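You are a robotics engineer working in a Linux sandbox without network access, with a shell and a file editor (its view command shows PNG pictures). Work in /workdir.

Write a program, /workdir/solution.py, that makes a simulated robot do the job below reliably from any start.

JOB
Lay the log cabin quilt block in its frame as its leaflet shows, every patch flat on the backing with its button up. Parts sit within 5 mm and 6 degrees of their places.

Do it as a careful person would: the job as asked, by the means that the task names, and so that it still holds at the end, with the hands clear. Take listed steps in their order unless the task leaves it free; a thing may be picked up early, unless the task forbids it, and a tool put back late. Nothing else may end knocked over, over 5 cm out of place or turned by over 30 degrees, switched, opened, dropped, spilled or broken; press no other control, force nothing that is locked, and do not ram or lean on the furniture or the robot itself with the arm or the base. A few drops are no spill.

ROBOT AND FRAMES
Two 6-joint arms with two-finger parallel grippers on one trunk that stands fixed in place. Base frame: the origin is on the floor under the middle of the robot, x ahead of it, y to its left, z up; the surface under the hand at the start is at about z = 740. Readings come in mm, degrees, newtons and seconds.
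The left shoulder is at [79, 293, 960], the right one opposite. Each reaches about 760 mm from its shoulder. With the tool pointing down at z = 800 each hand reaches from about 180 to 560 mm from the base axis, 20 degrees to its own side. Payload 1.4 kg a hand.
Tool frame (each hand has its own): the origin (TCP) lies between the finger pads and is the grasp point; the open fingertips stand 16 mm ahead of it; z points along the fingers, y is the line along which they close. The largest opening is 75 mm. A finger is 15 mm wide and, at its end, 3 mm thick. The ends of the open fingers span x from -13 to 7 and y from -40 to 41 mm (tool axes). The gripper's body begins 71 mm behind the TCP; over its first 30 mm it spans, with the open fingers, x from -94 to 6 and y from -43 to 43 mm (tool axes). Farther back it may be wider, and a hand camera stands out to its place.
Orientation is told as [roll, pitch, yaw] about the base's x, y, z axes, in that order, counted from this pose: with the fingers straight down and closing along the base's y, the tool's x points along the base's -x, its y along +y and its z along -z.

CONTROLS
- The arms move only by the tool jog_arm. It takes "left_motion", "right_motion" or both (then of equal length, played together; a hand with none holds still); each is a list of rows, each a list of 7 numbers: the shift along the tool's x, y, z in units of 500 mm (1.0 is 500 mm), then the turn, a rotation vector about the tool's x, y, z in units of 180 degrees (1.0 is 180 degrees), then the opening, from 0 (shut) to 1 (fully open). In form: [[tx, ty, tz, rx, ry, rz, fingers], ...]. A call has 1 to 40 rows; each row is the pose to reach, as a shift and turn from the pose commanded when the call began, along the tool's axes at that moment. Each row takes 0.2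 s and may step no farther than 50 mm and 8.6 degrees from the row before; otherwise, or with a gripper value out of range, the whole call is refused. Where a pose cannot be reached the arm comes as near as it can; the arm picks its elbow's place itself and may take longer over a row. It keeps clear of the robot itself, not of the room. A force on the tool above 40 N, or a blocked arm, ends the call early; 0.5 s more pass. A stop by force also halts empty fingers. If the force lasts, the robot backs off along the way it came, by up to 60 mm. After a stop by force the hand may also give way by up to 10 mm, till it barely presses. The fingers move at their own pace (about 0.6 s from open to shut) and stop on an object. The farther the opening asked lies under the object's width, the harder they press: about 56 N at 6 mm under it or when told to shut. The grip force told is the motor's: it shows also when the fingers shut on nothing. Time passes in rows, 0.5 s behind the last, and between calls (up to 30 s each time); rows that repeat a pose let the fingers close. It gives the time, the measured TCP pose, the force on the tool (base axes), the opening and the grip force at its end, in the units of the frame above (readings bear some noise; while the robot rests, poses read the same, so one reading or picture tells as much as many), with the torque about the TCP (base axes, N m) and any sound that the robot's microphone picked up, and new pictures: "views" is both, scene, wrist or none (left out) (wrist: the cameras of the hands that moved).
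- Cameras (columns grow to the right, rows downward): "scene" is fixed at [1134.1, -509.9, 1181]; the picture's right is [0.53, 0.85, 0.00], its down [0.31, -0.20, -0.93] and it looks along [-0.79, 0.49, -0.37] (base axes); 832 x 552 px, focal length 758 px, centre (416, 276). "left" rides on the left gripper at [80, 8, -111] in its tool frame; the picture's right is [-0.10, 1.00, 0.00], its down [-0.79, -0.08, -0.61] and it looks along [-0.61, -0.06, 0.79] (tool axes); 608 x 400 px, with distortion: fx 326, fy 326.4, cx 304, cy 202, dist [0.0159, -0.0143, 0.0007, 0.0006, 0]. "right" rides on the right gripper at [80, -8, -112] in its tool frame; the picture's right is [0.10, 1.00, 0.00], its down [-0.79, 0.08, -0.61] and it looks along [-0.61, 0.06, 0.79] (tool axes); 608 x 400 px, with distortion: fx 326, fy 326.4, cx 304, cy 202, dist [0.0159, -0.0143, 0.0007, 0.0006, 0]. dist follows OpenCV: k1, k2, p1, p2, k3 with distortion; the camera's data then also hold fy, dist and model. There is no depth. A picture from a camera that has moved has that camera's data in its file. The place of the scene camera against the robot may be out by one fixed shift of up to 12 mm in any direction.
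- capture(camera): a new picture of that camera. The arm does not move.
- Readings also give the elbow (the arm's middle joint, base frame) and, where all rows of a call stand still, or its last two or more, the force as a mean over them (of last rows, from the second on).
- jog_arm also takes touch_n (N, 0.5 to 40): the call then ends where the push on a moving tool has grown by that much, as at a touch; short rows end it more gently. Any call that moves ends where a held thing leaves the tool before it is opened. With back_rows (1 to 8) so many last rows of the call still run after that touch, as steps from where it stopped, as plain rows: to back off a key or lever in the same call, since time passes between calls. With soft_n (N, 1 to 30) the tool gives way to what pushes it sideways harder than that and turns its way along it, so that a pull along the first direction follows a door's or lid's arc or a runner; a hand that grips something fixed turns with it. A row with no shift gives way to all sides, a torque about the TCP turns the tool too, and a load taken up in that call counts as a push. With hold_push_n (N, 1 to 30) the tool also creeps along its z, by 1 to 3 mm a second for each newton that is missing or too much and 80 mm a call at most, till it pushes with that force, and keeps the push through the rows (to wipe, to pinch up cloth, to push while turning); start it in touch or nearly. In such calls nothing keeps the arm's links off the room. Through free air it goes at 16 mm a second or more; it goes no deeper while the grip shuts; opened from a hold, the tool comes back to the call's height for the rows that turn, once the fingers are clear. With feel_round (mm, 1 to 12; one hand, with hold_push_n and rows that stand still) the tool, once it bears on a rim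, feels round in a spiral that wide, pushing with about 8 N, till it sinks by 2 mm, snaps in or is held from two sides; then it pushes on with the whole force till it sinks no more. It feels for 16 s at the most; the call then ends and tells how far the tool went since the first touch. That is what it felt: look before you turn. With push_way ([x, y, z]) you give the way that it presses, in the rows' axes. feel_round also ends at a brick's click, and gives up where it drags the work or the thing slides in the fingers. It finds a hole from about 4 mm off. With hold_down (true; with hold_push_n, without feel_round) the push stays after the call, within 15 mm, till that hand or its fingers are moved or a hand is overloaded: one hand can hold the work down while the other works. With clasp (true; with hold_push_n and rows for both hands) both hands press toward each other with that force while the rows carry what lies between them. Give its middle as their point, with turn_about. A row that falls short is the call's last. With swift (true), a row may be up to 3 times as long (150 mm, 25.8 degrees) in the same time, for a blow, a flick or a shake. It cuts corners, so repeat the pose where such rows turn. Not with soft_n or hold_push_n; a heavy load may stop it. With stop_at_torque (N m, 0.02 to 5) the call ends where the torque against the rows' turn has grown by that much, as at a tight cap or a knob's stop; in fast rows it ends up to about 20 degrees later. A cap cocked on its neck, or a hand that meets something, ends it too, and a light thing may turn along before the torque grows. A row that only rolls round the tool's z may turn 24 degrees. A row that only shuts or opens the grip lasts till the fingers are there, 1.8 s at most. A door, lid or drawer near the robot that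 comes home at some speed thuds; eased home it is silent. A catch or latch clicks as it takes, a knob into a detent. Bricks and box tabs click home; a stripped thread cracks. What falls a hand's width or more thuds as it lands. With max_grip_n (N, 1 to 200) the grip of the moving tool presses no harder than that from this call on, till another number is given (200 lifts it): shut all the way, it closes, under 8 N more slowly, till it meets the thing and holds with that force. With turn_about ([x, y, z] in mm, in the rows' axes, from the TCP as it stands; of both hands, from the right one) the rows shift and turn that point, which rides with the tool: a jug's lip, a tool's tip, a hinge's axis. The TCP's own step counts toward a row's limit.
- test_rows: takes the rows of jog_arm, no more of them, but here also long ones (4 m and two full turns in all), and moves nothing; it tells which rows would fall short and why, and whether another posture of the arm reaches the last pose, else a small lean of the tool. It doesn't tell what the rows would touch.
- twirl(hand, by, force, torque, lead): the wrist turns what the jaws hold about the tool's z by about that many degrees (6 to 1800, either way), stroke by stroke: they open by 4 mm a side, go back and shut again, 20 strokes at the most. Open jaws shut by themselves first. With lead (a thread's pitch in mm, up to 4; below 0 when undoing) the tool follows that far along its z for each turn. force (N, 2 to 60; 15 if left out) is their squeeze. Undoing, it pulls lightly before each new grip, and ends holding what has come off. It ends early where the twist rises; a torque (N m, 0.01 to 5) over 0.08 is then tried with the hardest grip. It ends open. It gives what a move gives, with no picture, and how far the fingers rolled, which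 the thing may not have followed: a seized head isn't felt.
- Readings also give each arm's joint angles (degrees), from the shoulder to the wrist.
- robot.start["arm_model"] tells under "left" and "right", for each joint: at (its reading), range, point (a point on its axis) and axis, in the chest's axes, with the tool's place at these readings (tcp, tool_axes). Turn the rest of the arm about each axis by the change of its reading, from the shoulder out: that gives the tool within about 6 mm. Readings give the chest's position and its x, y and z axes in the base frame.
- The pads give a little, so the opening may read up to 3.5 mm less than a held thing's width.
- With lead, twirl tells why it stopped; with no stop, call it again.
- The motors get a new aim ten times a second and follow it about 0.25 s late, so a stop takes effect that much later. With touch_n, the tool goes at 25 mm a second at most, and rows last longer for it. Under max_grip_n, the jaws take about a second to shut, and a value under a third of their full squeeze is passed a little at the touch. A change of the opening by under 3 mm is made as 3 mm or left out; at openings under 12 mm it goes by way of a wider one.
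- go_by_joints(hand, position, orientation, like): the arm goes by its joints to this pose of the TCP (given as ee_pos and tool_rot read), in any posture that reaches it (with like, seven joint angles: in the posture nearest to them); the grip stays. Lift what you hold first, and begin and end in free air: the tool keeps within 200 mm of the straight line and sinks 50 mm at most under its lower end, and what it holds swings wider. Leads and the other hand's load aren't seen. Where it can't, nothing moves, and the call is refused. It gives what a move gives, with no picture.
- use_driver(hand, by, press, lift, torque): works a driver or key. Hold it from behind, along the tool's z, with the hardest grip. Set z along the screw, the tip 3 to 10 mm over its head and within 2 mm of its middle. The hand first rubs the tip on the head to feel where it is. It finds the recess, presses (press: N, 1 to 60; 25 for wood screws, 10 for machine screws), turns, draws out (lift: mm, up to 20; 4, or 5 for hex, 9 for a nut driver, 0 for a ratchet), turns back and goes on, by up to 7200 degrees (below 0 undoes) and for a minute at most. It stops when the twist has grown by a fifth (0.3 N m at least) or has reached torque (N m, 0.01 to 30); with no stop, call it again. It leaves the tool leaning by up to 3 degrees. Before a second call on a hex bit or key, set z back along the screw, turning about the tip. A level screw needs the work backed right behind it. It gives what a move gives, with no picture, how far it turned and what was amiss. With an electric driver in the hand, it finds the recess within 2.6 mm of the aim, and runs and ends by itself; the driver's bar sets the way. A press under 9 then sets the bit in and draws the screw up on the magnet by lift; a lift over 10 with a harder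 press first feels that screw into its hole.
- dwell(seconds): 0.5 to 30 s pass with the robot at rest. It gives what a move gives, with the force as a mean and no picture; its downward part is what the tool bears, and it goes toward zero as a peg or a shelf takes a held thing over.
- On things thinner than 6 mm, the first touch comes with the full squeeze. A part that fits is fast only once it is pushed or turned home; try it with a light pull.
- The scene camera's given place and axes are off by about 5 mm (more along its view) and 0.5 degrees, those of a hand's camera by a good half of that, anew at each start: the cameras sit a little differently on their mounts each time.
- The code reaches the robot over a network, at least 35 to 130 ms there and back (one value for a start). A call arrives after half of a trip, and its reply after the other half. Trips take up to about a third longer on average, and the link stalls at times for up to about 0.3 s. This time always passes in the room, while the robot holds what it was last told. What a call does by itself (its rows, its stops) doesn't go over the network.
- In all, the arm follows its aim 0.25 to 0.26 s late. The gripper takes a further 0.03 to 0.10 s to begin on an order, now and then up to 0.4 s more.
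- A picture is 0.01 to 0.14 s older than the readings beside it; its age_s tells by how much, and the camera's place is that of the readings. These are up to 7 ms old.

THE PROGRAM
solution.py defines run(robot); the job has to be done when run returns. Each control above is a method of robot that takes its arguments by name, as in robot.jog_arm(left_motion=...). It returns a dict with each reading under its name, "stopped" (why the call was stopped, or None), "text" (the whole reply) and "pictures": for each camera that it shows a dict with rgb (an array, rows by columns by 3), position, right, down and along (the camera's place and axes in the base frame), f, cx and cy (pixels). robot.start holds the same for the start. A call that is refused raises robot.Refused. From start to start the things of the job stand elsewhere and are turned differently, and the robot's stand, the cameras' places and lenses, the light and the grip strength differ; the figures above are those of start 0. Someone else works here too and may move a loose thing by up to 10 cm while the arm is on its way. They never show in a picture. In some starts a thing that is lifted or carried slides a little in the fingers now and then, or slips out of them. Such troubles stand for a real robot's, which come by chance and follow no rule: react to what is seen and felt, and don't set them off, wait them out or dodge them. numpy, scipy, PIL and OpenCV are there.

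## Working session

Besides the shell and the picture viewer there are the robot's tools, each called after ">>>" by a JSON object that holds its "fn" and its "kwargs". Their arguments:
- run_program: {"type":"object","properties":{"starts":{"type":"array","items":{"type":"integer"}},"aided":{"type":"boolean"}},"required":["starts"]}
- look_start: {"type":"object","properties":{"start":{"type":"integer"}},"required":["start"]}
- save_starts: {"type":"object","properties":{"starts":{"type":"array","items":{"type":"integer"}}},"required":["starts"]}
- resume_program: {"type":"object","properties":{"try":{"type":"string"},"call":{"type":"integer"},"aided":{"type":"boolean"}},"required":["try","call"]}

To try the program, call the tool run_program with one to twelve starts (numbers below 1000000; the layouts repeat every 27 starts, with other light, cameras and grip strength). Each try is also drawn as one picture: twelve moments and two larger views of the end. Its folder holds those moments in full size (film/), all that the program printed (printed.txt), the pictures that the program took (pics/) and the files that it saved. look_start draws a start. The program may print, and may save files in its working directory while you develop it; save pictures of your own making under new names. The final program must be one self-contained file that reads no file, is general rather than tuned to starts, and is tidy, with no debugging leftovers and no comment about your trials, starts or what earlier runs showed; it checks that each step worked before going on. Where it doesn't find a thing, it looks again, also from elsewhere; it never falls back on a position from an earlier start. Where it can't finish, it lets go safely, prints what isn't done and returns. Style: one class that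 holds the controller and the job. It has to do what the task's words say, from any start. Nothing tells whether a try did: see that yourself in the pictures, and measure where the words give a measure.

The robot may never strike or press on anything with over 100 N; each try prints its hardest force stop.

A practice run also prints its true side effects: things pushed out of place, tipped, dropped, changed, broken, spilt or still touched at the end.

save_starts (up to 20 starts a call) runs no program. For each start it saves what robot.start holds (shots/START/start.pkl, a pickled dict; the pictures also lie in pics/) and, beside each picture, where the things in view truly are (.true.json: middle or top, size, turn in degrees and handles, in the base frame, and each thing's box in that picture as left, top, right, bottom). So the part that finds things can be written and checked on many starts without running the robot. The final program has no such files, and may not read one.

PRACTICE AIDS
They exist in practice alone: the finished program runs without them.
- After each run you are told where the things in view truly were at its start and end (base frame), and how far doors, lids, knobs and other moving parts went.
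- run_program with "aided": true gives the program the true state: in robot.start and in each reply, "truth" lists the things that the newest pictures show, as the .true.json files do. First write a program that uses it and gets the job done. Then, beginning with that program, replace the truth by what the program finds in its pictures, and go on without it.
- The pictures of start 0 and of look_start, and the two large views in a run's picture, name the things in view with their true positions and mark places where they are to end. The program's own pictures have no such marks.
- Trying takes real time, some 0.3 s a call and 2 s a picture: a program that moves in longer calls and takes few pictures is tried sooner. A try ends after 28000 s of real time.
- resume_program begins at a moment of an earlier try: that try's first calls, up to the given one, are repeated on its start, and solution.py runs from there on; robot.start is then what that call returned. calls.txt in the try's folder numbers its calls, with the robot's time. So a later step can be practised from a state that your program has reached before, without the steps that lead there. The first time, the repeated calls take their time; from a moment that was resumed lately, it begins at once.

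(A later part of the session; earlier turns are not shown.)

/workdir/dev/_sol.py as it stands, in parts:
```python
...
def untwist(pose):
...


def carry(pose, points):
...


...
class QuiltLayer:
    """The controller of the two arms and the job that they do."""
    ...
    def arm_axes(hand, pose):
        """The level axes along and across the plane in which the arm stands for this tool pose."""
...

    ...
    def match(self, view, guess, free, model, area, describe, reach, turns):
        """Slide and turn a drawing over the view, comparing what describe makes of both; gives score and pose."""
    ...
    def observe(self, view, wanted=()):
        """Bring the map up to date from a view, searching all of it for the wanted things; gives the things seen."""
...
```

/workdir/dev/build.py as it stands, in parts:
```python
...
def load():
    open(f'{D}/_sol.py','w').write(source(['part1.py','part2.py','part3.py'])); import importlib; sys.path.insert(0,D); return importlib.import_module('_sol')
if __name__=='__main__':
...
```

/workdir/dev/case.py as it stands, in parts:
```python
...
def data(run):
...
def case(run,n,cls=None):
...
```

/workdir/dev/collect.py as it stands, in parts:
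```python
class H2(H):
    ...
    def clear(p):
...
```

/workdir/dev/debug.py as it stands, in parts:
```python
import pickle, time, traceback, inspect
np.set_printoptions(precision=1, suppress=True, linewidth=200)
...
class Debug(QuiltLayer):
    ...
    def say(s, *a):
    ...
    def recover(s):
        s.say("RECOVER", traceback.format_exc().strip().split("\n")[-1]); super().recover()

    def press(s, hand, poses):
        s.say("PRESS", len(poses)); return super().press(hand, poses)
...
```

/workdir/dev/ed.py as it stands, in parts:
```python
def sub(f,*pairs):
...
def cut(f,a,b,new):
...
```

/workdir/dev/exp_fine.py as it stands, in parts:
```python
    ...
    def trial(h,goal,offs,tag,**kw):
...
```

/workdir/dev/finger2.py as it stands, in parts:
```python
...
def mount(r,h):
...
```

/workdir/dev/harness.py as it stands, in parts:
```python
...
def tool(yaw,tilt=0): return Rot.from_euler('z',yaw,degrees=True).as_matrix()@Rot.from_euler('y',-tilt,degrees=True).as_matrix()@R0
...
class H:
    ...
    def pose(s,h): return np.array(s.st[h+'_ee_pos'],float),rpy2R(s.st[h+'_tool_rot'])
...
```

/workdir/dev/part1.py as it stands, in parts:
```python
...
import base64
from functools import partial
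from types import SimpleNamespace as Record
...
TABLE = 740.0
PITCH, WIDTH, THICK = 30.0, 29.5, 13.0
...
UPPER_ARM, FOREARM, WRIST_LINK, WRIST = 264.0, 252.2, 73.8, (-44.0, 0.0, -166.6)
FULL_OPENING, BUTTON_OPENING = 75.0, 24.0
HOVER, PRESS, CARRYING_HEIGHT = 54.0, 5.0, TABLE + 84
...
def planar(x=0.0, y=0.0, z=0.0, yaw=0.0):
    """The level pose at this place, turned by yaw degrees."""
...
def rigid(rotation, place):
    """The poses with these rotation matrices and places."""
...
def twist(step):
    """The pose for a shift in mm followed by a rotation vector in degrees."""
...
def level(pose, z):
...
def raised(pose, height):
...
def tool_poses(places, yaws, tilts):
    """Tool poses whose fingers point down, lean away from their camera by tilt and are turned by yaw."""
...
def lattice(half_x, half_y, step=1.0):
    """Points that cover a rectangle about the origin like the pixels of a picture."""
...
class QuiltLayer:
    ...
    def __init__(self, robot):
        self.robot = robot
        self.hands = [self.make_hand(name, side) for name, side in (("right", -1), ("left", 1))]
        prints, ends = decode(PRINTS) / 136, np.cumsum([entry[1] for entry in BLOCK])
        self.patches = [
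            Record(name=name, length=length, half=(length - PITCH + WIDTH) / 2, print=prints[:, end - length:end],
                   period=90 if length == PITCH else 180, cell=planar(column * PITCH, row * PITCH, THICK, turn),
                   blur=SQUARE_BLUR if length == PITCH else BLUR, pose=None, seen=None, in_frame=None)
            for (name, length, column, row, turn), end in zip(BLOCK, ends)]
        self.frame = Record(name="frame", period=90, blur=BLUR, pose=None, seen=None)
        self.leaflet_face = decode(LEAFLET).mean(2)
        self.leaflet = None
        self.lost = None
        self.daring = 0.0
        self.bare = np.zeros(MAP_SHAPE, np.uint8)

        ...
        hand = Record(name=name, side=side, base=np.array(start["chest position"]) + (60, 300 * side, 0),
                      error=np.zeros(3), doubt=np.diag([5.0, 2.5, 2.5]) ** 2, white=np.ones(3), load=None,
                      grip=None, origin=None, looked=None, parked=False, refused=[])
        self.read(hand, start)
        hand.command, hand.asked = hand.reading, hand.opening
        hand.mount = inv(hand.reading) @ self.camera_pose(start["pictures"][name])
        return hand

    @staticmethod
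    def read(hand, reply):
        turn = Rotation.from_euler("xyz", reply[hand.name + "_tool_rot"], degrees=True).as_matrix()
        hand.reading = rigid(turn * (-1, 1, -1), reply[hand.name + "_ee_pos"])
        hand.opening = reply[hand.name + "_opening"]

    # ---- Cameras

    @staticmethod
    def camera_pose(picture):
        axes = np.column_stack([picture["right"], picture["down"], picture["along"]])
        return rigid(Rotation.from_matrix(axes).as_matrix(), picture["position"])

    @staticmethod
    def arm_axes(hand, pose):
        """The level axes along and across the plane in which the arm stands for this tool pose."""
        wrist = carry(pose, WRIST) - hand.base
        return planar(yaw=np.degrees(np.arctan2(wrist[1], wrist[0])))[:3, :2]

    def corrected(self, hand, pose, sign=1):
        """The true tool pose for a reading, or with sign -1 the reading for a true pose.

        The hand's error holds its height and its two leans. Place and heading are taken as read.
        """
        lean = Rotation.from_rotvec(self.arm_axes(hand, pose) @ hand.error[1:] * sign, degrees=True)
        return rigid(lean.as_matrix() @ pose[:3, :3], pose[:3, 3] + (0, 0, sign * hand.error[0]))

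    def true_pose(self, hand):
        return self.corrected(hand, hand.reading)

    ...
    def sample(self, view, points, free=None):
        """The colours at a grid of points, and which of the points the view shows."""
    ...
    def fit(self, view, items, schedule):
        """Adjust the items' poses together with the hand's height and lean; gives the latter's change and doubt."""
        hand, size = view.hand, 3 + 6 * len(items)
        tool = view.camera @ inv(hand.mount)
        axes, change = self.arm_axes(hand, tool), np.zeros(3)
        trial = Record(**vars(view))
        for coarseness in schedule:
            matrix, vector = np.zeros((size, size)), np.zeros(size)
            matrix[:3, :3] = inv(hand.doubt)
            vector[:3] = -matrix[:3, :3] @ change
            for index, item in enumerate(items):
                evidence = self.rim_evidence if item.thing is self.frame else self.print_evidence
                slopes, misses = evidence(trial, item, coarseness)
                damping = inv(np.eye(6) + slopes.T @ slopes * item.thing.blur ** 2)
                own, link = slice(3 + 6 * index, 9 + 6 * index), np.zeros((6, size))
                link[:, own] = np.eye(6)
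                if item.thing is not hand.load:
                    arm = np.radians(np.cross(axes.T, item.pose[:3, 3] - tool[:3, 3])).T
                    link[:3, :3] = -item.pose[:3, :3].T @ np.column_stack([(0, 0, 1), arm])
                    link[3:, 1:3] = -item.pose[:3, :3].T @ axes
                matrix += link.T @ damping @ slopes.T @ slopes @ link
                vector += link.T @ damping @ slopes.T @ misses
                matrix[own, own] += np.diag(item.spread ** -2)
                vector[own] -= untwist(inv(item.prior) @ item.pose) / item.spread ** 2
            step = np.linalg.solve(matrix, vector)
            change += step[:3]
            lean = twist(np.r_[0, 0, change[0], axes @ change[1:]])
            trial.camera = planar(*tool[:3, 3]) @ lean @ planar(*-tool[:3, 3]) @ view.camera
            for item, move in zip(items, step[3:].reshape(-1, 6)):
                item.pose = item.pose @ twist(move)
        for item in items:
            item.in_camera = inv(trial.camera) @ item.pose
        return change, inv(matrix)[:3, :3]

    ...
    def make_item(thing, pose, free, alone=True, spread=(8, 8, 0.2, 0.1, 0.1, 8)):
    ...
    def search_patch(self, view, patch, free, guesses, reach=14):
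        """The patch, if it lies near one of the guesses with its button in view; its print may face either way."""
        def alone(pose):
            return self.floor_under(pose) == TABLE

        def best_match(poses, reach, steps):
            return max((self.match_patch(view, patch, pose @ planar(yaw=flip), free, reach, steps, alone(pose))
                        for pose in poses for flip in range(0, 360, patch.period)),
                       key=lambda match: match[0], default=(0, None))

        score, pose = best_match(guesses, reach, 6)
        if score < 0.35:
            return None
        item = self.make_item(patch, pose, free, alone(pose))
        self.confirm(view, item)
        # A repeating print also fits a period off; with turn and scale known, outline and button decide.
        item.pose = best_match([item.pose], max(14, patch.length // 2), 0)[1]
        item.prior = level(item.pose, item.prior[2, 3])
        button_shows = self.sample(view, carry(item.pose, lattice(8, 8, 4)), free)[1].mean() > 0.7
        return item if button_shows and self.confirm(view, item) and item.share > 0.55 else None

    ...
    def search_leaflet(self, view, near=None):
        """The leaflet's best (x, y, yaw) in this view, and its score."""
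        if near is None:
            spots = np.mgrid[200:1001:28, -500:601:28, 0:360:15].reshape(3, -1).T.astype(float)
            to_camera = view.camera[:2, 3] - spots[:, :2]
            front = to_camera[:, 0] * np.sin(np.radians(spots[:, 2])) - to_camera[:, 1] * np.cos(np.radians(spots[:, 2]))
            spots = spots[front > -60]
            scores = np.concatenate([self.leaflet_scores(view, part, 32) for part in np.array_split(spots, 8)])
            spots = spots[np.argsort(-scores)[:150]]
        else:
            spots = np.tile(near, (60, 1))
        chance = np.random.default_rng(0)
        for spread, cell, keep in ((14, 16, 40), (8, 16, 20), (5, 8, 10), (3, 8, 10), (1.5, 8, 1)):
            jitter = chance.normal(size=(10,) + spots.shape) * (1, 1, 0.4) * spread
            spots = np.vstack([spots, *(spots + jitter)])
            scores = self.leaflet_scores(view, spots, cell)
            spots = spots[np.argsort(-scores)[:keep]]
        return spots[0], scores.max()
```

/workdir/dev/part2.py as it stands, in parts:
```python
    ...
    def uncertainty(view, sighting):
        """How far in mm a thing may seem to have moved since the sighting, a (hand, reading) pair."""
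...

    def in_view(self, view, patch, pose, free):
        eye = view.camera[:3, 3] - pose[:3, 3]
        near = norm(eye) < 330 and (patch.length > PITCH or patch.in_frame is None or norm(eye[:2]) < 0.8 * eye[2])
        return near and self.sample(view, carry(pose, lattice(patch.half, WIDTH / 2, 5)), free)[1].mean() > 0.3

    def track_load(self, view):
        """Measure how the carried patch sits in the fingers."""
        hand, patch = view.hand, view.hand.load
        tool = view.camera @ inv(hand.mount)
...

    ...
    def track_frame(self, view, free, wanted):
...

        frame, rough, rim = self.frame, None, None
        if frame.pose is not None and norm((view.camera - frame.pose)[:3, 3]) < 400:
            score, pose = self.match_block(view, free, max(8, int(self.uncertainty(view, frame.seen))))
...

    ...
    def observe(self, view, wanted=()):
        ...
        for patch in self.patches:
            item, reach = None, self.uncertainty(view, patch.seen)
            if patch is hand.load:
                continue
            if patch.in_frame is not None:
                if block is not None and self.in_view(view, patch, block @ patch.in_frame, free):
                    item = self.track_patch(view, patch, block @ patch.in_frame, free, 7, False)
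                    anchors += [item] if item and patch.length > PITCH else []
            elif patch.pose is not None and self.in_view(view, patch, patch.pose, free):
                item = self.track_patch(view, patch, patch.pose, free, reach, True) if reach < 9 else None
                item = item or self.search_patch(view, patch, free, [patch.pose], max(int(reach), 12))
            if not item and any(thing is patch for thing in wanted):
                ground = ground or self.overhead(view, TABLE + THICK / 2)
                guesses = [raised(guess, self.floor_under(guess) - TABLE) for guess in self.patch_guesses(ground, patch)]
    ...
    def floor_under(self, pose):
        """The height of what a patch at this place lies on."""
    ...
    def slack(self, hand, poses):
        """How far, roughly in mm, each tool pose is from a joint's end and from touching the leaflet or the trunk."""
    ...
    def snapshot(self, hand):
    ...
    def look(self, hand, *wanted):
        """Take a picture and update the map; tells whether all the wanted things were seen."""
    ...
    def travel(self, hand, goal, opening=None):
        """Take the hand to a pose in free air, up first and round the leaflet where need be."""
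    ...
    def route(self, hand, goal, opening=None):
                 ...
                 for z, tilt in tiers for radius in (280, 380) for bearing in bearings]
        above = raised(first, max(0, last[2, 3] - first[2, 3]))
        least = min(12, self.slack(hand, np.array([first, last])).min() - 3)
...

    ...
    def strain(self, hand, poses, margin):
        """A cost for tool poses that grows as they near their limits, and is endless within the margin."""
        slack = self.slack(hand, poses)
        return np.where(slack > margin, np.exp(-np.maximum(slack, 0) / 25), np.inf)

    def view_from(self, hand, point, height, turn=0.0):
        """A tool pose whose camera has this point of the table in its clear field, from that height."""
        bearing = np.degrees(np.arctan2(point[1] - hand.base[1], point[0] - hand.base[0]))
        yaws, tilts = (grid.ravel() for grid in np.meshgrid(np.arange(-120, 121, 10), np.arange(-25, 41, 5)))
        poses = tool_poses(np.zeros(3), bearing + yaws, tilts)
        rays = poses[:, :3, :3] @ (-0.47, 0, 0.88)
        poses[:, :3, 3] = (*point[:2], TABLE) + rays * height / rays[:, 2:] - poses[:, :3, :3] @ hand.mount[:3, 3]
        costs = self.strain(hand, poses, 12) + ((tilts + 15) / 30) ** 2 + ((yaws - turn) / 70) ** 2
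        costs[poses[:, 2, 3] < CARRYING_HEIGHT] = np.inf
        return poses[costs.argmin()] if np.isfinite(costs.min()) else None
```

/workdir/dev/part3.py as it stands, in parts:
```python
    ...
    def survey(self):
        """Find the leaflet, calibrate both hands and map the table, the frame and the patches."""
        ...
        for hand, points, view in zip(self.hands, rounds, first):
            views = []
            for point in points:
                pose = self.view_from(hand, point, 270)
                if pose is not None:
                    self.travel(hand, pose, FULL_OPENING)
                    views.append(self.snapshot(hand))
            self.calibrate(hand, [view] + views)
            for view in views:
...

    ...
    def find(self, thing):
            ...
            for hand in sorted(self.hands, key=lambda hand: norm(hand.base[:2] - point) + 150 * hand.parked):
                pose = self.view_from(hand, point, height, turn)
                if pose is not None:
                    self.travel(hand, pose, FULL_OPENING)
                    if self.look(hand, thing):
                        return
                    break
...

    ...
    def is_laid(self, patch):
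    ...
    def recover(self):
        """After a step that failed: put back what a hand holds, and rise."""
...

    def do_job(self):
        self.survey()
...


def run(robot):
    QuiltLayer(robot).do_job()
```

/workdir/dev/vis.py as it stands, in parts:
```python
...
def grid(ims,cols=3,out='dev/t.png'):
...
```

View /workdir/dev/t.png

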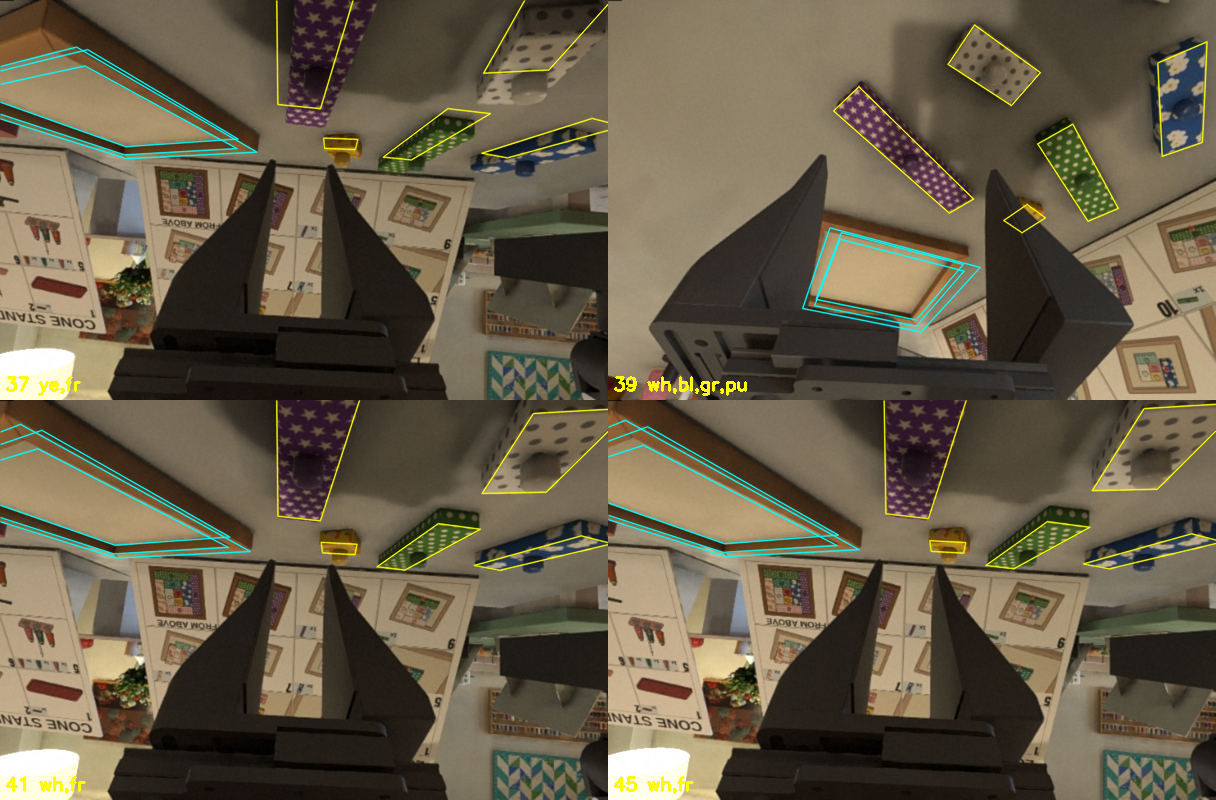

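```bash
cd /workdir/dev; cat > t_dbg.py <<'EOF'
from case import *
class Q(S.QuiltLayer):
    def match_patch(s,view,patch,guess,free,reach,steps,alone=True):
        r=super().match_patch(view,patch,guess,free,reach,steps,alone)
        if patch.name==who: print('match',reach,steps,round(r[0],2),S.untwist(np.linalg.inv(guess)@r[1]))
        return r
    def confirm(s,view,item):
        p=item.pose; r=super().confirm(view,item)
        if item.thing.name==who: print('confirm',bool(r),round(item.score,2),round(item.share,2),S.untwist(np.linalg.inv(p)@item.pose))
        return r
who=sys.argv[2]
for n in map(int,sys.argv[3:]):
    q,h,v,w=case(sys.argv[1],n,Q); print(n,[t.name for t in q.observe(v,w)],h.error)
EOF
python t_dbg.py 018_start0 purple 37 41 45
```

```text
match 30 6 0.37 [28.05  5.71  0.    0.    0.   -3.33]
match 30 6 0.39 [-19.9   -9.19   0.     0.     0.    -3.33]
confirm False 0.57 0.75 [ 9.74  1.38  6.    0.54 -1.34 -0.04]
match 75 0 0.56 [68.67 -0.67  0.   -0.    0.   -0.  ]
match 75 0 0.53 [-70.   2.   0.   0.  -0.  -0.]
match 14 6 0.31 [-8.87 -1.9   0.    0.    0.   -5.  ]
match 14 6 0.31 [ 8.   -1.33  0.    0.    0.   -0.  ]
match 14 6 0.38 [ 0.56  2.63  0.    0.    0.   -5.  ]
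match 14 6 0.4 [-1.42 -0.88  0.    0.    0.   -5.  ]
match 14 6 0.35 [-5.85  2.68  0.    0.    0.   -3.33]
match 14 6 0.34 [14.   -6.16  0.    0.    0.   -3.33]
confirm False 0.57 0.75 [ 9.79  1.39  6.    0.54 -1.34  0.08]
match 75 0 0.56 [68.67 -0.67  0.    0.    0.   -0.  ]
match 75 0 0.53 [-70.   2.   0.  -0.  -0.  -0.]
37 ['yellow', 'frame'] [-0.25  0.69  3.38]
match 19 6 0.36 [17.63  4.65  0.    0.    0.   -3.33]
match 19 6 0.37 [-18.55  -3.26   0.     0.     0.    -3.33]
confirm False 0.55 0.79 [ 3.6   0.4   2.45  0.52 -1.13  0.4 ]
match 75 0 0.48 [68.67 -0.67 -0.   -0.    0.    0.  ]
match 75 0 0.46 [-1.33  1.33 -0.    0.   -0.   -0.  ]
match 14 6 0.37 [-12.05   3.73   0.     0.     0.    -5.  ]
match 14 6 0.38 [11.17 -2.32  0.    0.    0.   -5.  ]
match 14 6 0.28 [14.42  0.41  0.    0.    0.   -5.  ]
match 14 6 0.3 [-7.05 -4.07  0.    0.    0.   -5.  ]
match 14 6 0.23 [-12.34   0.41   0.     0.     0.    -5.  ]
match 14 6 0.22 [11.49  1.34  0.    0.    0.   -5.  ]
confirm False 0.55 0.79 [ 3.68  0.47  2.47  0.52 -1.13 -0.07]
match 75 0 0.48 [68.67 -0.67  0.    0.    0.   -0.  ]
match 75 0 0.46 [-1.33  1.33  0.   -0.    0.   -0.  ]
41 ['white', 'frame'] [-6.4  -0.27  2.48]
match 19 6 0.37 [18.07 -0.62  0.    0.    0.    3.33]
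match 19 6 0.38 [-19.49   2.2    0.     0.     0.     3.33]
confirm False 0.57 0.77 [ 1.39 -0.26  1.02 -0.89 -0.6  -0.07]
match 75 0 0.49 [68.67 -9.   -0.   -0.    0.    0.  ]
match 75 0 0.48 [-69.67  10.33  -0.    -0.    -0.    -0.  ]
match 14 6 0.38 [-12.39   3.76   0.     0.     0.    -5.  ]
match 14 6 0.4 [11.51 -2.35  0.    0.    0.   -5.  ]
match 14 6 0.33 [14.25  3.08  0.    0.    0.    1.67]
match 14 6 0.32 [-6.38 -4.13  0.    0.    0.   -5.  ]
match 14 6 0.25 [-13.01   0.47   0.     0.     0.    -5.  ]
match 14 6 0.24 [11.83  1.31  0.    0.    0.   -5.  ]
confirm False 0.55 0.78 [ 4.35  0.41  2.75  0.6  -1.08 -0.04]
match 75 0 0.52 [68.67 -0.33  0.   -0.    0.    0.  ]
match 75 0 0.47 [-70.     1.67   0.    -0.    -0.     0.  ]
45 ['white', 'frame'] [-6.69 -0.37  2.42]
```

```bash
cd /workdir/dev; cat > t_err.py <<'EOF'
from case import *
import re
for run in ('016_start0','018_start0','016_start23','018_start23'):
    start,log,states=data(run); d=glob.glob(f'/workdir/runs/{run}*')[0]
    rows={'r':[],'l':[]}
    for line in open(d+'/trace.txt'):
        m=re.match(r'(\d+) look (\w) \[(.*?)\] e\[(.*?)\] op\S+ (\S*)',line)
        if not m or 'held' in line or int(m[1])<21 or not re.search('wh|te|bl|pi|cr|gr|pu',m[5]): continue
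        n=int(m[1]); st,name,w=pickle.loads(states[n]); h=[h for h in st['hands'] if h.name==name][0]
        e=np.array(m[4].split(),float); P=h.reading; ax=S.QuiltLayer.arm_axes(h,P)
        wr=S.carry(P,S.WRIST); lever=(P[:3,3]-wr+P[:3,2]*0)@ax; lever[0]+=73.8*(P[:3,2]@ax[:,0])
        rad=np.linalg.norm((wr-h.base)[:2])
        rows[m[2]].append([*e,*lever,rad,P[2,3]])
    for k,R in rows.items():
        if len(R)<6: continue
        R=np.array(R); pred=np.radians(R[:,1])*R[:,4]-np.radians(R[:,2])*R[:,3]
        A=np.c_[np.ones(len(R)),pred,R[:,5]/100]; c=np.linalg.lstsq(A,R[:,0],rcond=None)[0]
        print(run,k,len(R),'mean',R[:,:3].mean(0),'sd',R[:,:3].std(0),'sd z-pred',(R[:,0]+pred).std().round(2),(R[:,0]-pred).std().round(2),'fit',c,(R[:,0]-A@c).std().round(2),'lever sd',R[:,3:5].std(0))
EOF
python t_err.py
```

```text
016_start0 r 6 mean [-3.68  0.02  2.92] sd [4.18 0.12 0.27] sd z-pred 7.01 1.68 fit [-32.1    2.96   7.76] 0.58 lever sd [55.06 22.36]
018_start0 r 49 mean [-3.49 -0.05  2.75] sd [2.87 0.27 0.31] sd z-pred 5.37 0.66 fit [ 6.1   1.12 -1.74] 0.49 lever sd [52.96 33.63]
016_start23 r 50 mean [ 1.41 -3.19 -1.09] sd [1.33 0.34 0.28] sd z-pred 2.64 1.34 fit [ 8.43  0.51 -1.48] 0.97 lever sd [25.91 25.6 ]
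016_start23 l 19 mean [-1.64  1.71  1.4 ] sd [1.82 0.53 0.44] sd z-pred 2.74 1.4 fit [ 3.09  0.65 -0.95] 1.19 lever sd [44.37 27.89]
018_start23 r 21 mean [ 0.75 -3.3  -1.12] sd [1.56 0.35 0.34] sd z-pred 3.14 1.48 fit [21.67  0.48 -4.51] 0.61 lever sd [35.51 26.79]
018_start23 l 15 mean [-1.41  1.62  1.29] sd [1.07 0.31 0.53] sd z-pred 1.92 1.06 fit [ 1.29  0.34 -0.55] 0.78 lever sd [30.76 28.72]
```

```bash
cd /workdir/dev; sed -i 's/A=np.c_\[np.ones(len(R)),pred,R\[:,5\]\/100\]/A=np.c_[np.ones(len(R)),np.radians(R[:,1].mean())*R[:,4],-np.radians(R[:,2].mean())*R[:,3],R[:,5]\/100]/' t_err.py; python t_err.py; cat ed.py; cat t_obs.py; cat t_block.py
```

```text
016_start0 r 6 mean [-3.68  0.02  2.92] sd [4.18 0.12 0.27] sd z-pred 7.01 1.68 fit [-24.35  24.35   2.69   5.85] 0.11 lever sd [55.06 22.36]
018_start0 r 49 mean [-3.49 -0.05  2.75] sd [2.87 0.27 0.31] sd z-pred 5.37 0.66 fit [ -23.37 -116.56    2.22    4.51] 0.3 lever sd [52.96 33.63]
016_start23 r 50 mean [ 1.41 -3.19 -1.09] sd [1.33 0.34 0.28] sd z-pred 2.64 1.34 fit [ 7.17  0.56  0.49 -1.2 ] 0.95 lever sd [25.91 25.6 ]
016_start23 l 19 mean [-1.64  1.71  1.4 ] sd [1.82 0.53 0.44] sd z-pred 2.74 1.4 fit [ 3.19 -0.35  0.98 -1.03] 0.81 lever sd [44.37 27.89]
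018_start23 r 21 mean [ 0.75 -3.3  -1.12] sd [1.56 0.35 0.34] sd z-pred 3.14 1.48 fit [-0.19  0.88 -0.76  0.12] 0.5 lever sd [35.51 26.79]
018_start23 l 15 mean [-1.41  1.62  1.29] sd [1.07 0.31 0.53] sd z-pred 1.92 1.06 fit [ 1.66 -0.05  0.78 -0.62] 0.67 lever sd [30.76 28.72]
def sub(f,*pairs):
    f='/workdir/dev/'+f; s=open(f).read()
    for a,b in pairs:
        assert s.count(a)==1,(f,a,s.count(a)); s=s.replace(a,b)
    open(f,'w').write(s)
def cut(f,a,b,new):
    f='/workdir/dev/'+f; s=open(f).read(); assert s.count(a)==1,(a,s.count(a)); i=s.index(a); j=s.index(b,i+1) if b else len(s); open(f,'w').write(s[:i]+new+s[j:])
# re-run observe on logged looks; list things that are well in view but unseen
from case import *
import time
run=sys.argv[1]; lo,hi=(map(int,sys.argv[2:4]) if len(sys.argv)>2 else (0,9999)); tot={}
for n in sorted(data(run)[2]):
    if not lo<=n<=hi: continue
    q,h,v,w=case(run,n)
    for t in q.things(): t.blur=S.SQUARE_BLUR if getattr(t,'length',0)==30 else S.BLUR
    before={p.name:p.in_frame for p in q.patches}
    seen=q.observe(v,w); line=''
    free=q.without(v,[(h.load,v.camera@np.linalg.inv(h.mount)@h.grip)]) if h.load else v.free
    for p in q.patches:
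        ok=any(p is x for x in seen)
        if p is h.load: vis=1
        elif p.pose is None or np.linalg.norm(p.pose[:3,3]-v.camera[:3,3])>260: continue
        elif not q.in_view(v,p,p.pose,free): continue
        else: vis=q.sample(v,S.carry(p.pose,S.lattice(p.half,14,3)),free)[1].mean()
        if vis>.7: tot.setdefault(p.name,[0,0])[ok]+=1; line+='' if ok else f' miss:{p.name}{"*"*(p is h.load)}({vis:.1f})'
        if ok and before[p.name] is not None and p.in_frame is not None and S.gap(before[p.name],p.in_frame)[0]>2: line+=f' jump:{p.name}{(p.in_frame-p.cell)[:2,3]}'
    if any(x is q.frame for x in w) and not any(x is q.frame for x in seen): line+=' NOFRAME'
    if line: print(n,line)
print(tot)
from tru import *
np.set_printoptions(precision=1,suppress=True,linewidth=200)
import time
run=sys.argv[1]; TM=truth_map(run); start,log,states=data(run); lo,hi=map(int,sys.argv[2:4])
for n in sorted(states):
    if not lo<=n<=hi: continue
    q,h,v,w=case(run,n)
    if q.frame.pose is None or not any(t is q.frame for t in w): continue
    sc=[]; om=q.match_block
    def spy(*a):
        r=om(*a); sc.append(round(float(r[0]),2)); return r
    q.match_block=spy; t=time.time(); seen=q.observe(v,w); T=TM[n]; out=''
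    for p in seen:
        if p is q.frame: continue
        pose=v.camera@np.linalg.inv(h.mount)@h.grip if p is h.load else p.pose
        if p is h.load or (not h.load and p.in_frame is not None):
            R=np.linalg.inv(q.frame.pose)@pose; tv,z=rel(T,q,p.name[:2],S.heading(q.frame.pose))
            out+=f' {p.name[:2]}{np.r_[(R-p.cell)[:2,3]-tv[:2],R[2,3]-13-z] if p is h.load else (R-p.cell)[:2,3]-tv[:2]}'
    print(n,h.name[0],sc,'FR' if any(t is q.frame for t in seen) else '--',len(seen),out.replace('[ ','[').replace('  ',' ')[:130],f'{time.time()-t:.1f}s')
```

```bash
cd /workdir/dev; cp -r . /tmp/dev_bak_ctx5 2>/dev/null; python - <<'EOF'
from ed import *
cut('part1.py','    def corrected(self','    def true_pose','''    def error_steps(self, hand, pose):
        """The shift and turn of the tool, in base axes, for a unit of each part of the hand's error.

        The error holds the wrist's height and its two leans. Place and heading are taken as read.
        """
        axes, steps = self.arm_axes(hand, pose), np.zeros((6, 3))
        steps[2] = 1, *np.radians(np.cross(pose[:3, :3] @ PIVOT, axes.T))[:, 2]
        steps[3:, 1:] = axes
        return steps

    def corrected(self, hand, pose, sign=1):
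        """The true tool pose for a reading, or with sign -1 the reading for a true pose."""
        return planar(*pose[:3, 3]) @ twist(self.error_steps(hand, pose) @ hand.error * sign) @ rigid(pose[:3, :3], 0 * pose[:3, 3])

''')
sub('part1.py',
("FULL_OPENING, BUTTON_OPENING","PIVOT = (-35.0, 0.0, -230.0)\nFULL_OPENING, BUTTON_OPENING"),
("axes, change = self.arm_axes(hand, tool), np.zeros(3)","steps, change = self.error_steps(hand, tool), np.zeros(3)"),
("""                    arm = np.radians(np.cross(axes.T, item.pose[:3, 3] - tool[:3, 3])).T
                    link[:3, :3] = -item.pose[:3, :3].T @ np.column_stack([(0, 0, 1), arm])
                    link[3:, 1:3] = -item.pose[:3, :3].T @ axes
""","""                    swing = np.radians(np.cross(steps[3:].T, item.pose[:3, 3] - tool[:3, 3])).T
                    link[:3, :3] = -item.pose[:3, :3].T @ (steps[:3] + swing)
                    link[3:, :3] = -item.pose[:3, :3].T @ steps[3:]
"""),
("""            lean = twist(np.r_[0, 0, change[0], axes @ change[1:]])
            trial.camera = planar(*tool[:3, 3]) @ lean @ planar(*-tool[:3, 3]) @ view.camera
""","""            trial.camera = planar(*tool[:3, 3]) @ twist(steps @ change) @ planar(*-tool[:3, 3]) @ view.camera
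"""),
)
EOF
cat > replay.py <<'EOF'
# re-run the survey of a logged run with the present code, then observe the following looks without moving logic
from case import *
def replay(run,hi,cls=None,verbose=True):
    start,log,states=data(run); q=(cls or S.QuiltLayer)(NS(start=start))
    for n in sorted(states):
        if n>hi: break
        st,name,wanted=pickle.loads(states[n])
        if n<21:
            continue
    return q
EOF
rm replay.py; cat > t_dbg2.py <<'EOF'
# convert logged error state to the wrist-pivot form, then observe
from case import *
def conv(q,h):
    P=h.looked[1]; h.error=h.error.copy(); h.error[0]-=(q.error_steps(h,P)[2,1:]@h.error[1:])
for n in map(int,sys.argv[2:]):
    q,h,v,w=case(sys.argv[1],n); conv(q,h); e=h.error.copy(); print(n,[t.name for t in q.observe(v,w)],e,h.error)
EOF
python t_dbg2.py 018_start0 37 39 41 45 49
```

```text
37 ['yellow', 'white', 'blue', 'purple', 'frame'] [-1.74  0.47  2.83] [-4.32 -0.15  2.24]
39 ['white', 'blue', 'purple'] [3.44 0.69 3.38] [-0.91  0.14  3.24]
41 ['yellow', 'white', 'blue', 'green', 'purple', 'frame'] [-0.96  0.16  3.24] [-3.63 -0.24  2.45]
45 ['yellow', 'white', 'blue', 'green', 'purple', 'frame'] [-1.32  0.16  3.03] [-3.7  -0.35  2.45]
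49 ['yellow', 'white', 'blue', 'green', 'purple', 'frame'] [-1.47  0.14  3.05] [-3.33 -0.32  2.44]
```

```bash
cd /workdir/dev; python - <<'EOF'
from ed import *
sub('part1.py',
("        self.daring = 0.0\n","        self.daring, self.failures, self.chance = 0.0, 0, np.random.default_rng(0)\n"),
("""        chance = np.random.default_rng(0)
        for spread""","""        for spread"""),
("jitter = chance.normal","jitter = self.chance.normal"),
("""        item = self.make_item(patch, pose, free, alone(pose))
        self.confirm(view, item)
""","""        item = self.make_item(patch, pose, free, alone(pose))
        item.prior = level(pose, self.floor_under(pose) + THICK)
        self.confirm(view, item)
"""),
)
cut('part2.py','    def in_view(','    def track_load','''    @staticmethod
    def overlooks(view, pose, distance, slant):
        """Whether the camera is this near to the pose and sees it at no flatter a slant."""
        eye = view.camera[:3, 3] - pose[:3, 3]
        return norm(eye) < distance and norm(eye[:2]) < slant * eye[2]

    def in_view(self, view, patch, pose, free, slant):
        return (self.overlooks(view, pose, 330, slant)
                and self.sample(view, carry(pose, lattice(patch.half, WIDTH / 2, 5)), free)[1].mean() > 0.3)

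''')
sub('part2.py',
("if frame.pose is not None and norm((view.camera - frame.pose)[:3, 3]) < 400:","if frame.pose is not None and self.overlooks(view, frame.pose, 400, 5 if wanted else 1.6):"),
("""            item, reach = None, self.uncertainty(view, patch.seen)
""","""            item, reach = None, self.uncertainty(view, patch.seen)
            sought = any(thing is patch for thing in wanted)
"""),
("""                if block is not None and self.in_view(view, patch, block @ patch.in_frame, free):
""","""                slant = 2.2 if patch.length > PITCH else 0.8
                if block is not None and self.in_view(view, patch, block @ patch.in_frame, free, slant):
"""),
("""self.in_view(view, patch, patch.pose, free):
""","""self.in_view(view, patch, patch.pose, free, 5 if sought else 1.4):
"""),
("""                item = item or self.search_patch(view, patch, free, [patch.pose], max(int(reach), 12))
            if not item and any(thing is patch for thing in wanted):
""","""                for height in (0, -5, 5) if sought else (0,):
                    item = item or self.search_patch(view, patch, free, [raised(patch.pose, height)], max(int(reach), 12))
            if sought and not item:
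"""),
("""        return np.where(slack > margin, np.exp(-np.maximum(slack, 0) / 25), np.inf)
""","""        whim = self.chance.random(slack.shape) * self.failures / 2
        return np.where(slack > margin, np.exp(-np.maximum(slack, 0) / 25) + whim, np.inf)
"""),
('''        """A cost for tool poses that grows as they near their limits, and is endless within the margin."""
''','''        """A cost for tool poses that grows as they near their limits, and is endless within the margin.

        After a failure it has a random part, so that the next attempt is made in another way.
        """
'''),
("""        above = raised(first,""","""        stops += [planar(0, -90 * hand.side, height) @ end for end in (first, last) for height in (0, 60)]
        above = raised(first,"""),
)
cut('part2.py','    def view_from(',None,'''    def view_from(self, hand, point, height, turn=0.0):
        """Take the camera to that height, with this point of the table in its clear field; tells whether it could."""
        bearing = np.degrees(np.arctan2(point[1] - hand.base[1], point[0] - hand.base[0]))
        yaws, tilts = (grid.ravel() for grid in np.meshgrid(np.arange(-120, 121, 10), np.arange(-25, 41, 5)))
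        poses = tool_poses(np.zeros(3), bearing + yaws, tilts)
        rays = poses[:, :3, :3] @ (-0.47, 0, 0.88)
        poses[:, :3, 3] = (*point[:2], TABLE) + rays * height / rays[:, 2:] - poses[:, :3, :3] @ hand.mount[:3, 3]
        costs = self.strain(hand, poses, 12) + ((tilts + 15) / 30) ** 2 + ((yaws - turn) / 70) ** 2
        costs[poses[:, 2, 3] < CARRYING_HEIGHT] = np.inf
        if np.isfinite(costs.min()):
            with suppress(RuntimeError):
                self.travel(hand, poses[costs.argmin()], FULL_OPENING)
                return True
        return False
''')
sub('part1.py',("from functools import partial","from contextlib import suppress\nfrom functools import partial"))
sub('part3.py',
("""            views = []
            for point in points:
                pose = self.view_from(hand, point, 270)
                if pose is not None:
                    self.travel(hand, pose, FULL_OPENING)
                    views.append(self.snapshot(hand))
""","""            views = [self.snapshot(hand) for point in points if self.view_from(hand, point, 270)]
"""),
("""                pose = self.view_from(hand, point, height, turn)
                if pose is not None:
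                    self.travel(hand, pose, FULL_OPENING)
                    if self.look(hand, thing):
""","""                if self.view_from(hand, point, height, turn):
                    if self.look(hand, thing):
"""),
)
cut('part3.py','    def do_job(','def run(','''    def fill_frame(self):
        """Take step after step, trying each one again till it has failed too often."""
        for _ in range(50):
            try:
                if self.failures:
                    self.recover()
                if self.step():
                    return
                self.failures = 0
            except RuntimeError as trouble:
                self.failures += 1
                if self.failures > 5:
                    raise
                print(f"Trying again: {trouble}.")
        raise RuntimeError("the patches do not stay in their places")

    def withdraw(self):
        """Put down whatever is still held and take both hands clear."""
        for action in (self.recover, *(partial(self.park, hand) for hand in self.hands)):
            with suppress(RuntimeError, self.robot.Refused):
                action()

    def do_job(self):
        try:
            self.survey()
            self.fill_frame()
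            print("The block is laid.")
        except (RuntimeError, LookupError, self.robot.Refused) as trouble:
            missing = ", ".join(patch.name for patch in self.patches if not self.is_laid(patch))
            print(f"Not done: {trouble}. Patches not in their places: {missing or 'none as last seen'}.")
        self.withdraw()


''')
sub('debug.py',("""        s.say("RECOVER", traceback.format_exc().strip().split("\\n")[-1]); super().recover()
""","""        s.say("RECOVER"); super().recover()

    def step(s):
        try:
            return super().step()
        except Exception:
            s.say("FAIL", traceback.format_exc().strip().split("\\n")[-1], [f.name for f in traceback.extract_tb(sys.exc_info()[2])][2:]); raise
"""),("import pickle,","import sys, pickle,"))
EOF
cat t_plan.py; cd ..; python dev/t_plan.py 2 9 15 2>&1 | tail -5
```

```text
import sys,time; sys.path.insert(0,'dev')
import build; S=build.load()
from vis import *
from types import SimpleNamespace as NS
np.set_printoptions(precision=0,suppress=True,linewidth=200)
def world(s):
    d=pickle.load(open(f'shots/{s}/start.pkl','rb')); t=truth(s); rob=NS(start=d); q=S.QuiltLayer(rob)
    for p,x in zip(q.patches,[x for x in t if 'patch' in x['name']]): p.pose=S.planar(*x['centre'][:2],753,x['yaw']+90)
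    f=[x for x in t if 'frame' in x['name']][0]; q.frame.pose=S.planar(*f['centre'][:2],746,f['yaw'])
    sp,sc=q.search_leaflet(q.make_view(d['pictures']['scene'])); q.leaflet=S.planar(sp[0],sp[1],740,sp[2])
    q.paint(q.bare,np.array([(165,-345),(800,-345),(800,450),(165,450)]),1)
    def jog(hand,poses,opening=None,**k):
        hand.command=hand.reading=poses[-1]; q.rows+=len(poses)
    q.jog=jog; q.rows=0
    return q
if __name__=='__main__':
  for s in map(int,sys.argv[1:]) if sys.argv[1:] else range(27):
    if s==3: continue
    t0=time.time(); q=world(s); out=[]
    def go(h,a,b):
        q.travel(h,S.over(a,S.HOVER)); q.travel(h,S.over(b,S.HOVER))
    def aside(p,place,keep):
        h,g,pose=q.dare(p.name,q.plan_aside,p,place,keep); out.append('!%d'%q.daring if q.daring else ''); go(h,p.pose@g,pose@g); q.daring=0; p.pose=pose; out.append(f'[{p.name[:2]}{h.name[0]}{np.degrees(np.arccos(min(1,-g[2,2]))):.0f}]')
    try:
        for h,pts in zip(q.hands,([(640,-110),(480,-200),(250,-200),(250,-20),(400,-20)],[(240,230),(400,140),(580,70)])):
            for pt in pts:
                v=q.view_from(h,pt,270)
                if v is None: out.append(f'noview{pt}')
                else: q.travel(h,v)
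        if not q.layers(q.frame.pose,25):
            place=q.plan_place(); out.append(str(place[:2,3]))
            for _ in range(9):
                b=q.in_the_way(place,10)
                if not b: break
                aside(min(b,key=lambda p:p.pose[0,3]),place,q.corridor(place,22))
            h,g=q.plan_draw(place,8) or q.plan_draw(place,-10); go(h,q.frame.pose@g,place@g); out.append(f'F{h.name[0]}{np.degrees(np.arccos(-g[2,2])):.0f}'); q.frame.pose=place
        for p in q.patches:
            for _ in range(3):
                pl=q.plan_lay(p,10) or q.plan_lay(p,3)
                if pl: break
                aside(p,q.frame.pose,q.footprint(q.frame,margin=10))
            h,g,c=pl; go(h,p.pose@g,q.frame.pose@c@g); p.pose=q.frame.pose@c; p.in_frame=c; out.append(f'{h.name[0]}{np.degrees(np.arccos(min(1,-g[2,2]))):.0f}')
    except Exception as e: out.append(repr(e))
    print(s,*out,q.rows,f'{time.time()-t0:.0f}s',flush=True)
2 TypeError("'bool' object is not subscriptable") 30 1s
9 TypeError("'bool' object is not subscriptable") 36 0s
15 TypeError("'bool' object is not subscriptable") 31 0s
```

```bash
cd /workdir/dev; python - <<'EOF'
from ed import *
sub('t_plan.py',("""                v=q.view_from(h,pt,270)
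                if v is None: out.append(f'noview{pt}')
                else: q.travel(h,v)
""","""                if not q.view_from(h,pt,270): out.append(f'noview{pt}')
"""))
EOF
cd ..; python dev/t_plan.py 2 9 15 2>&1 | tail -5; python dev/build.py debug.py
```

```text
2 [ 510. -210.]  [rer0]  [pir0] Fr30 r0 r5 !10 RuntimeError('there is no free way for the left hand') 443 3s
9 [435.  45.]  [yel0]  [crl10]  [grl10] Fl30 l5 l10 l5 l5 !10 [bll30] l5  [pir30] l5 l5 l10 l20 795 3s
15 [ 420. -225.]  [pul30]  [pil5] Fr15  [rel25] r0  [yel5] r0 !10 [whr20] r0 r0 r5 r5 r5 r5  [pul30] r5 1020 3s
1581 lines
```

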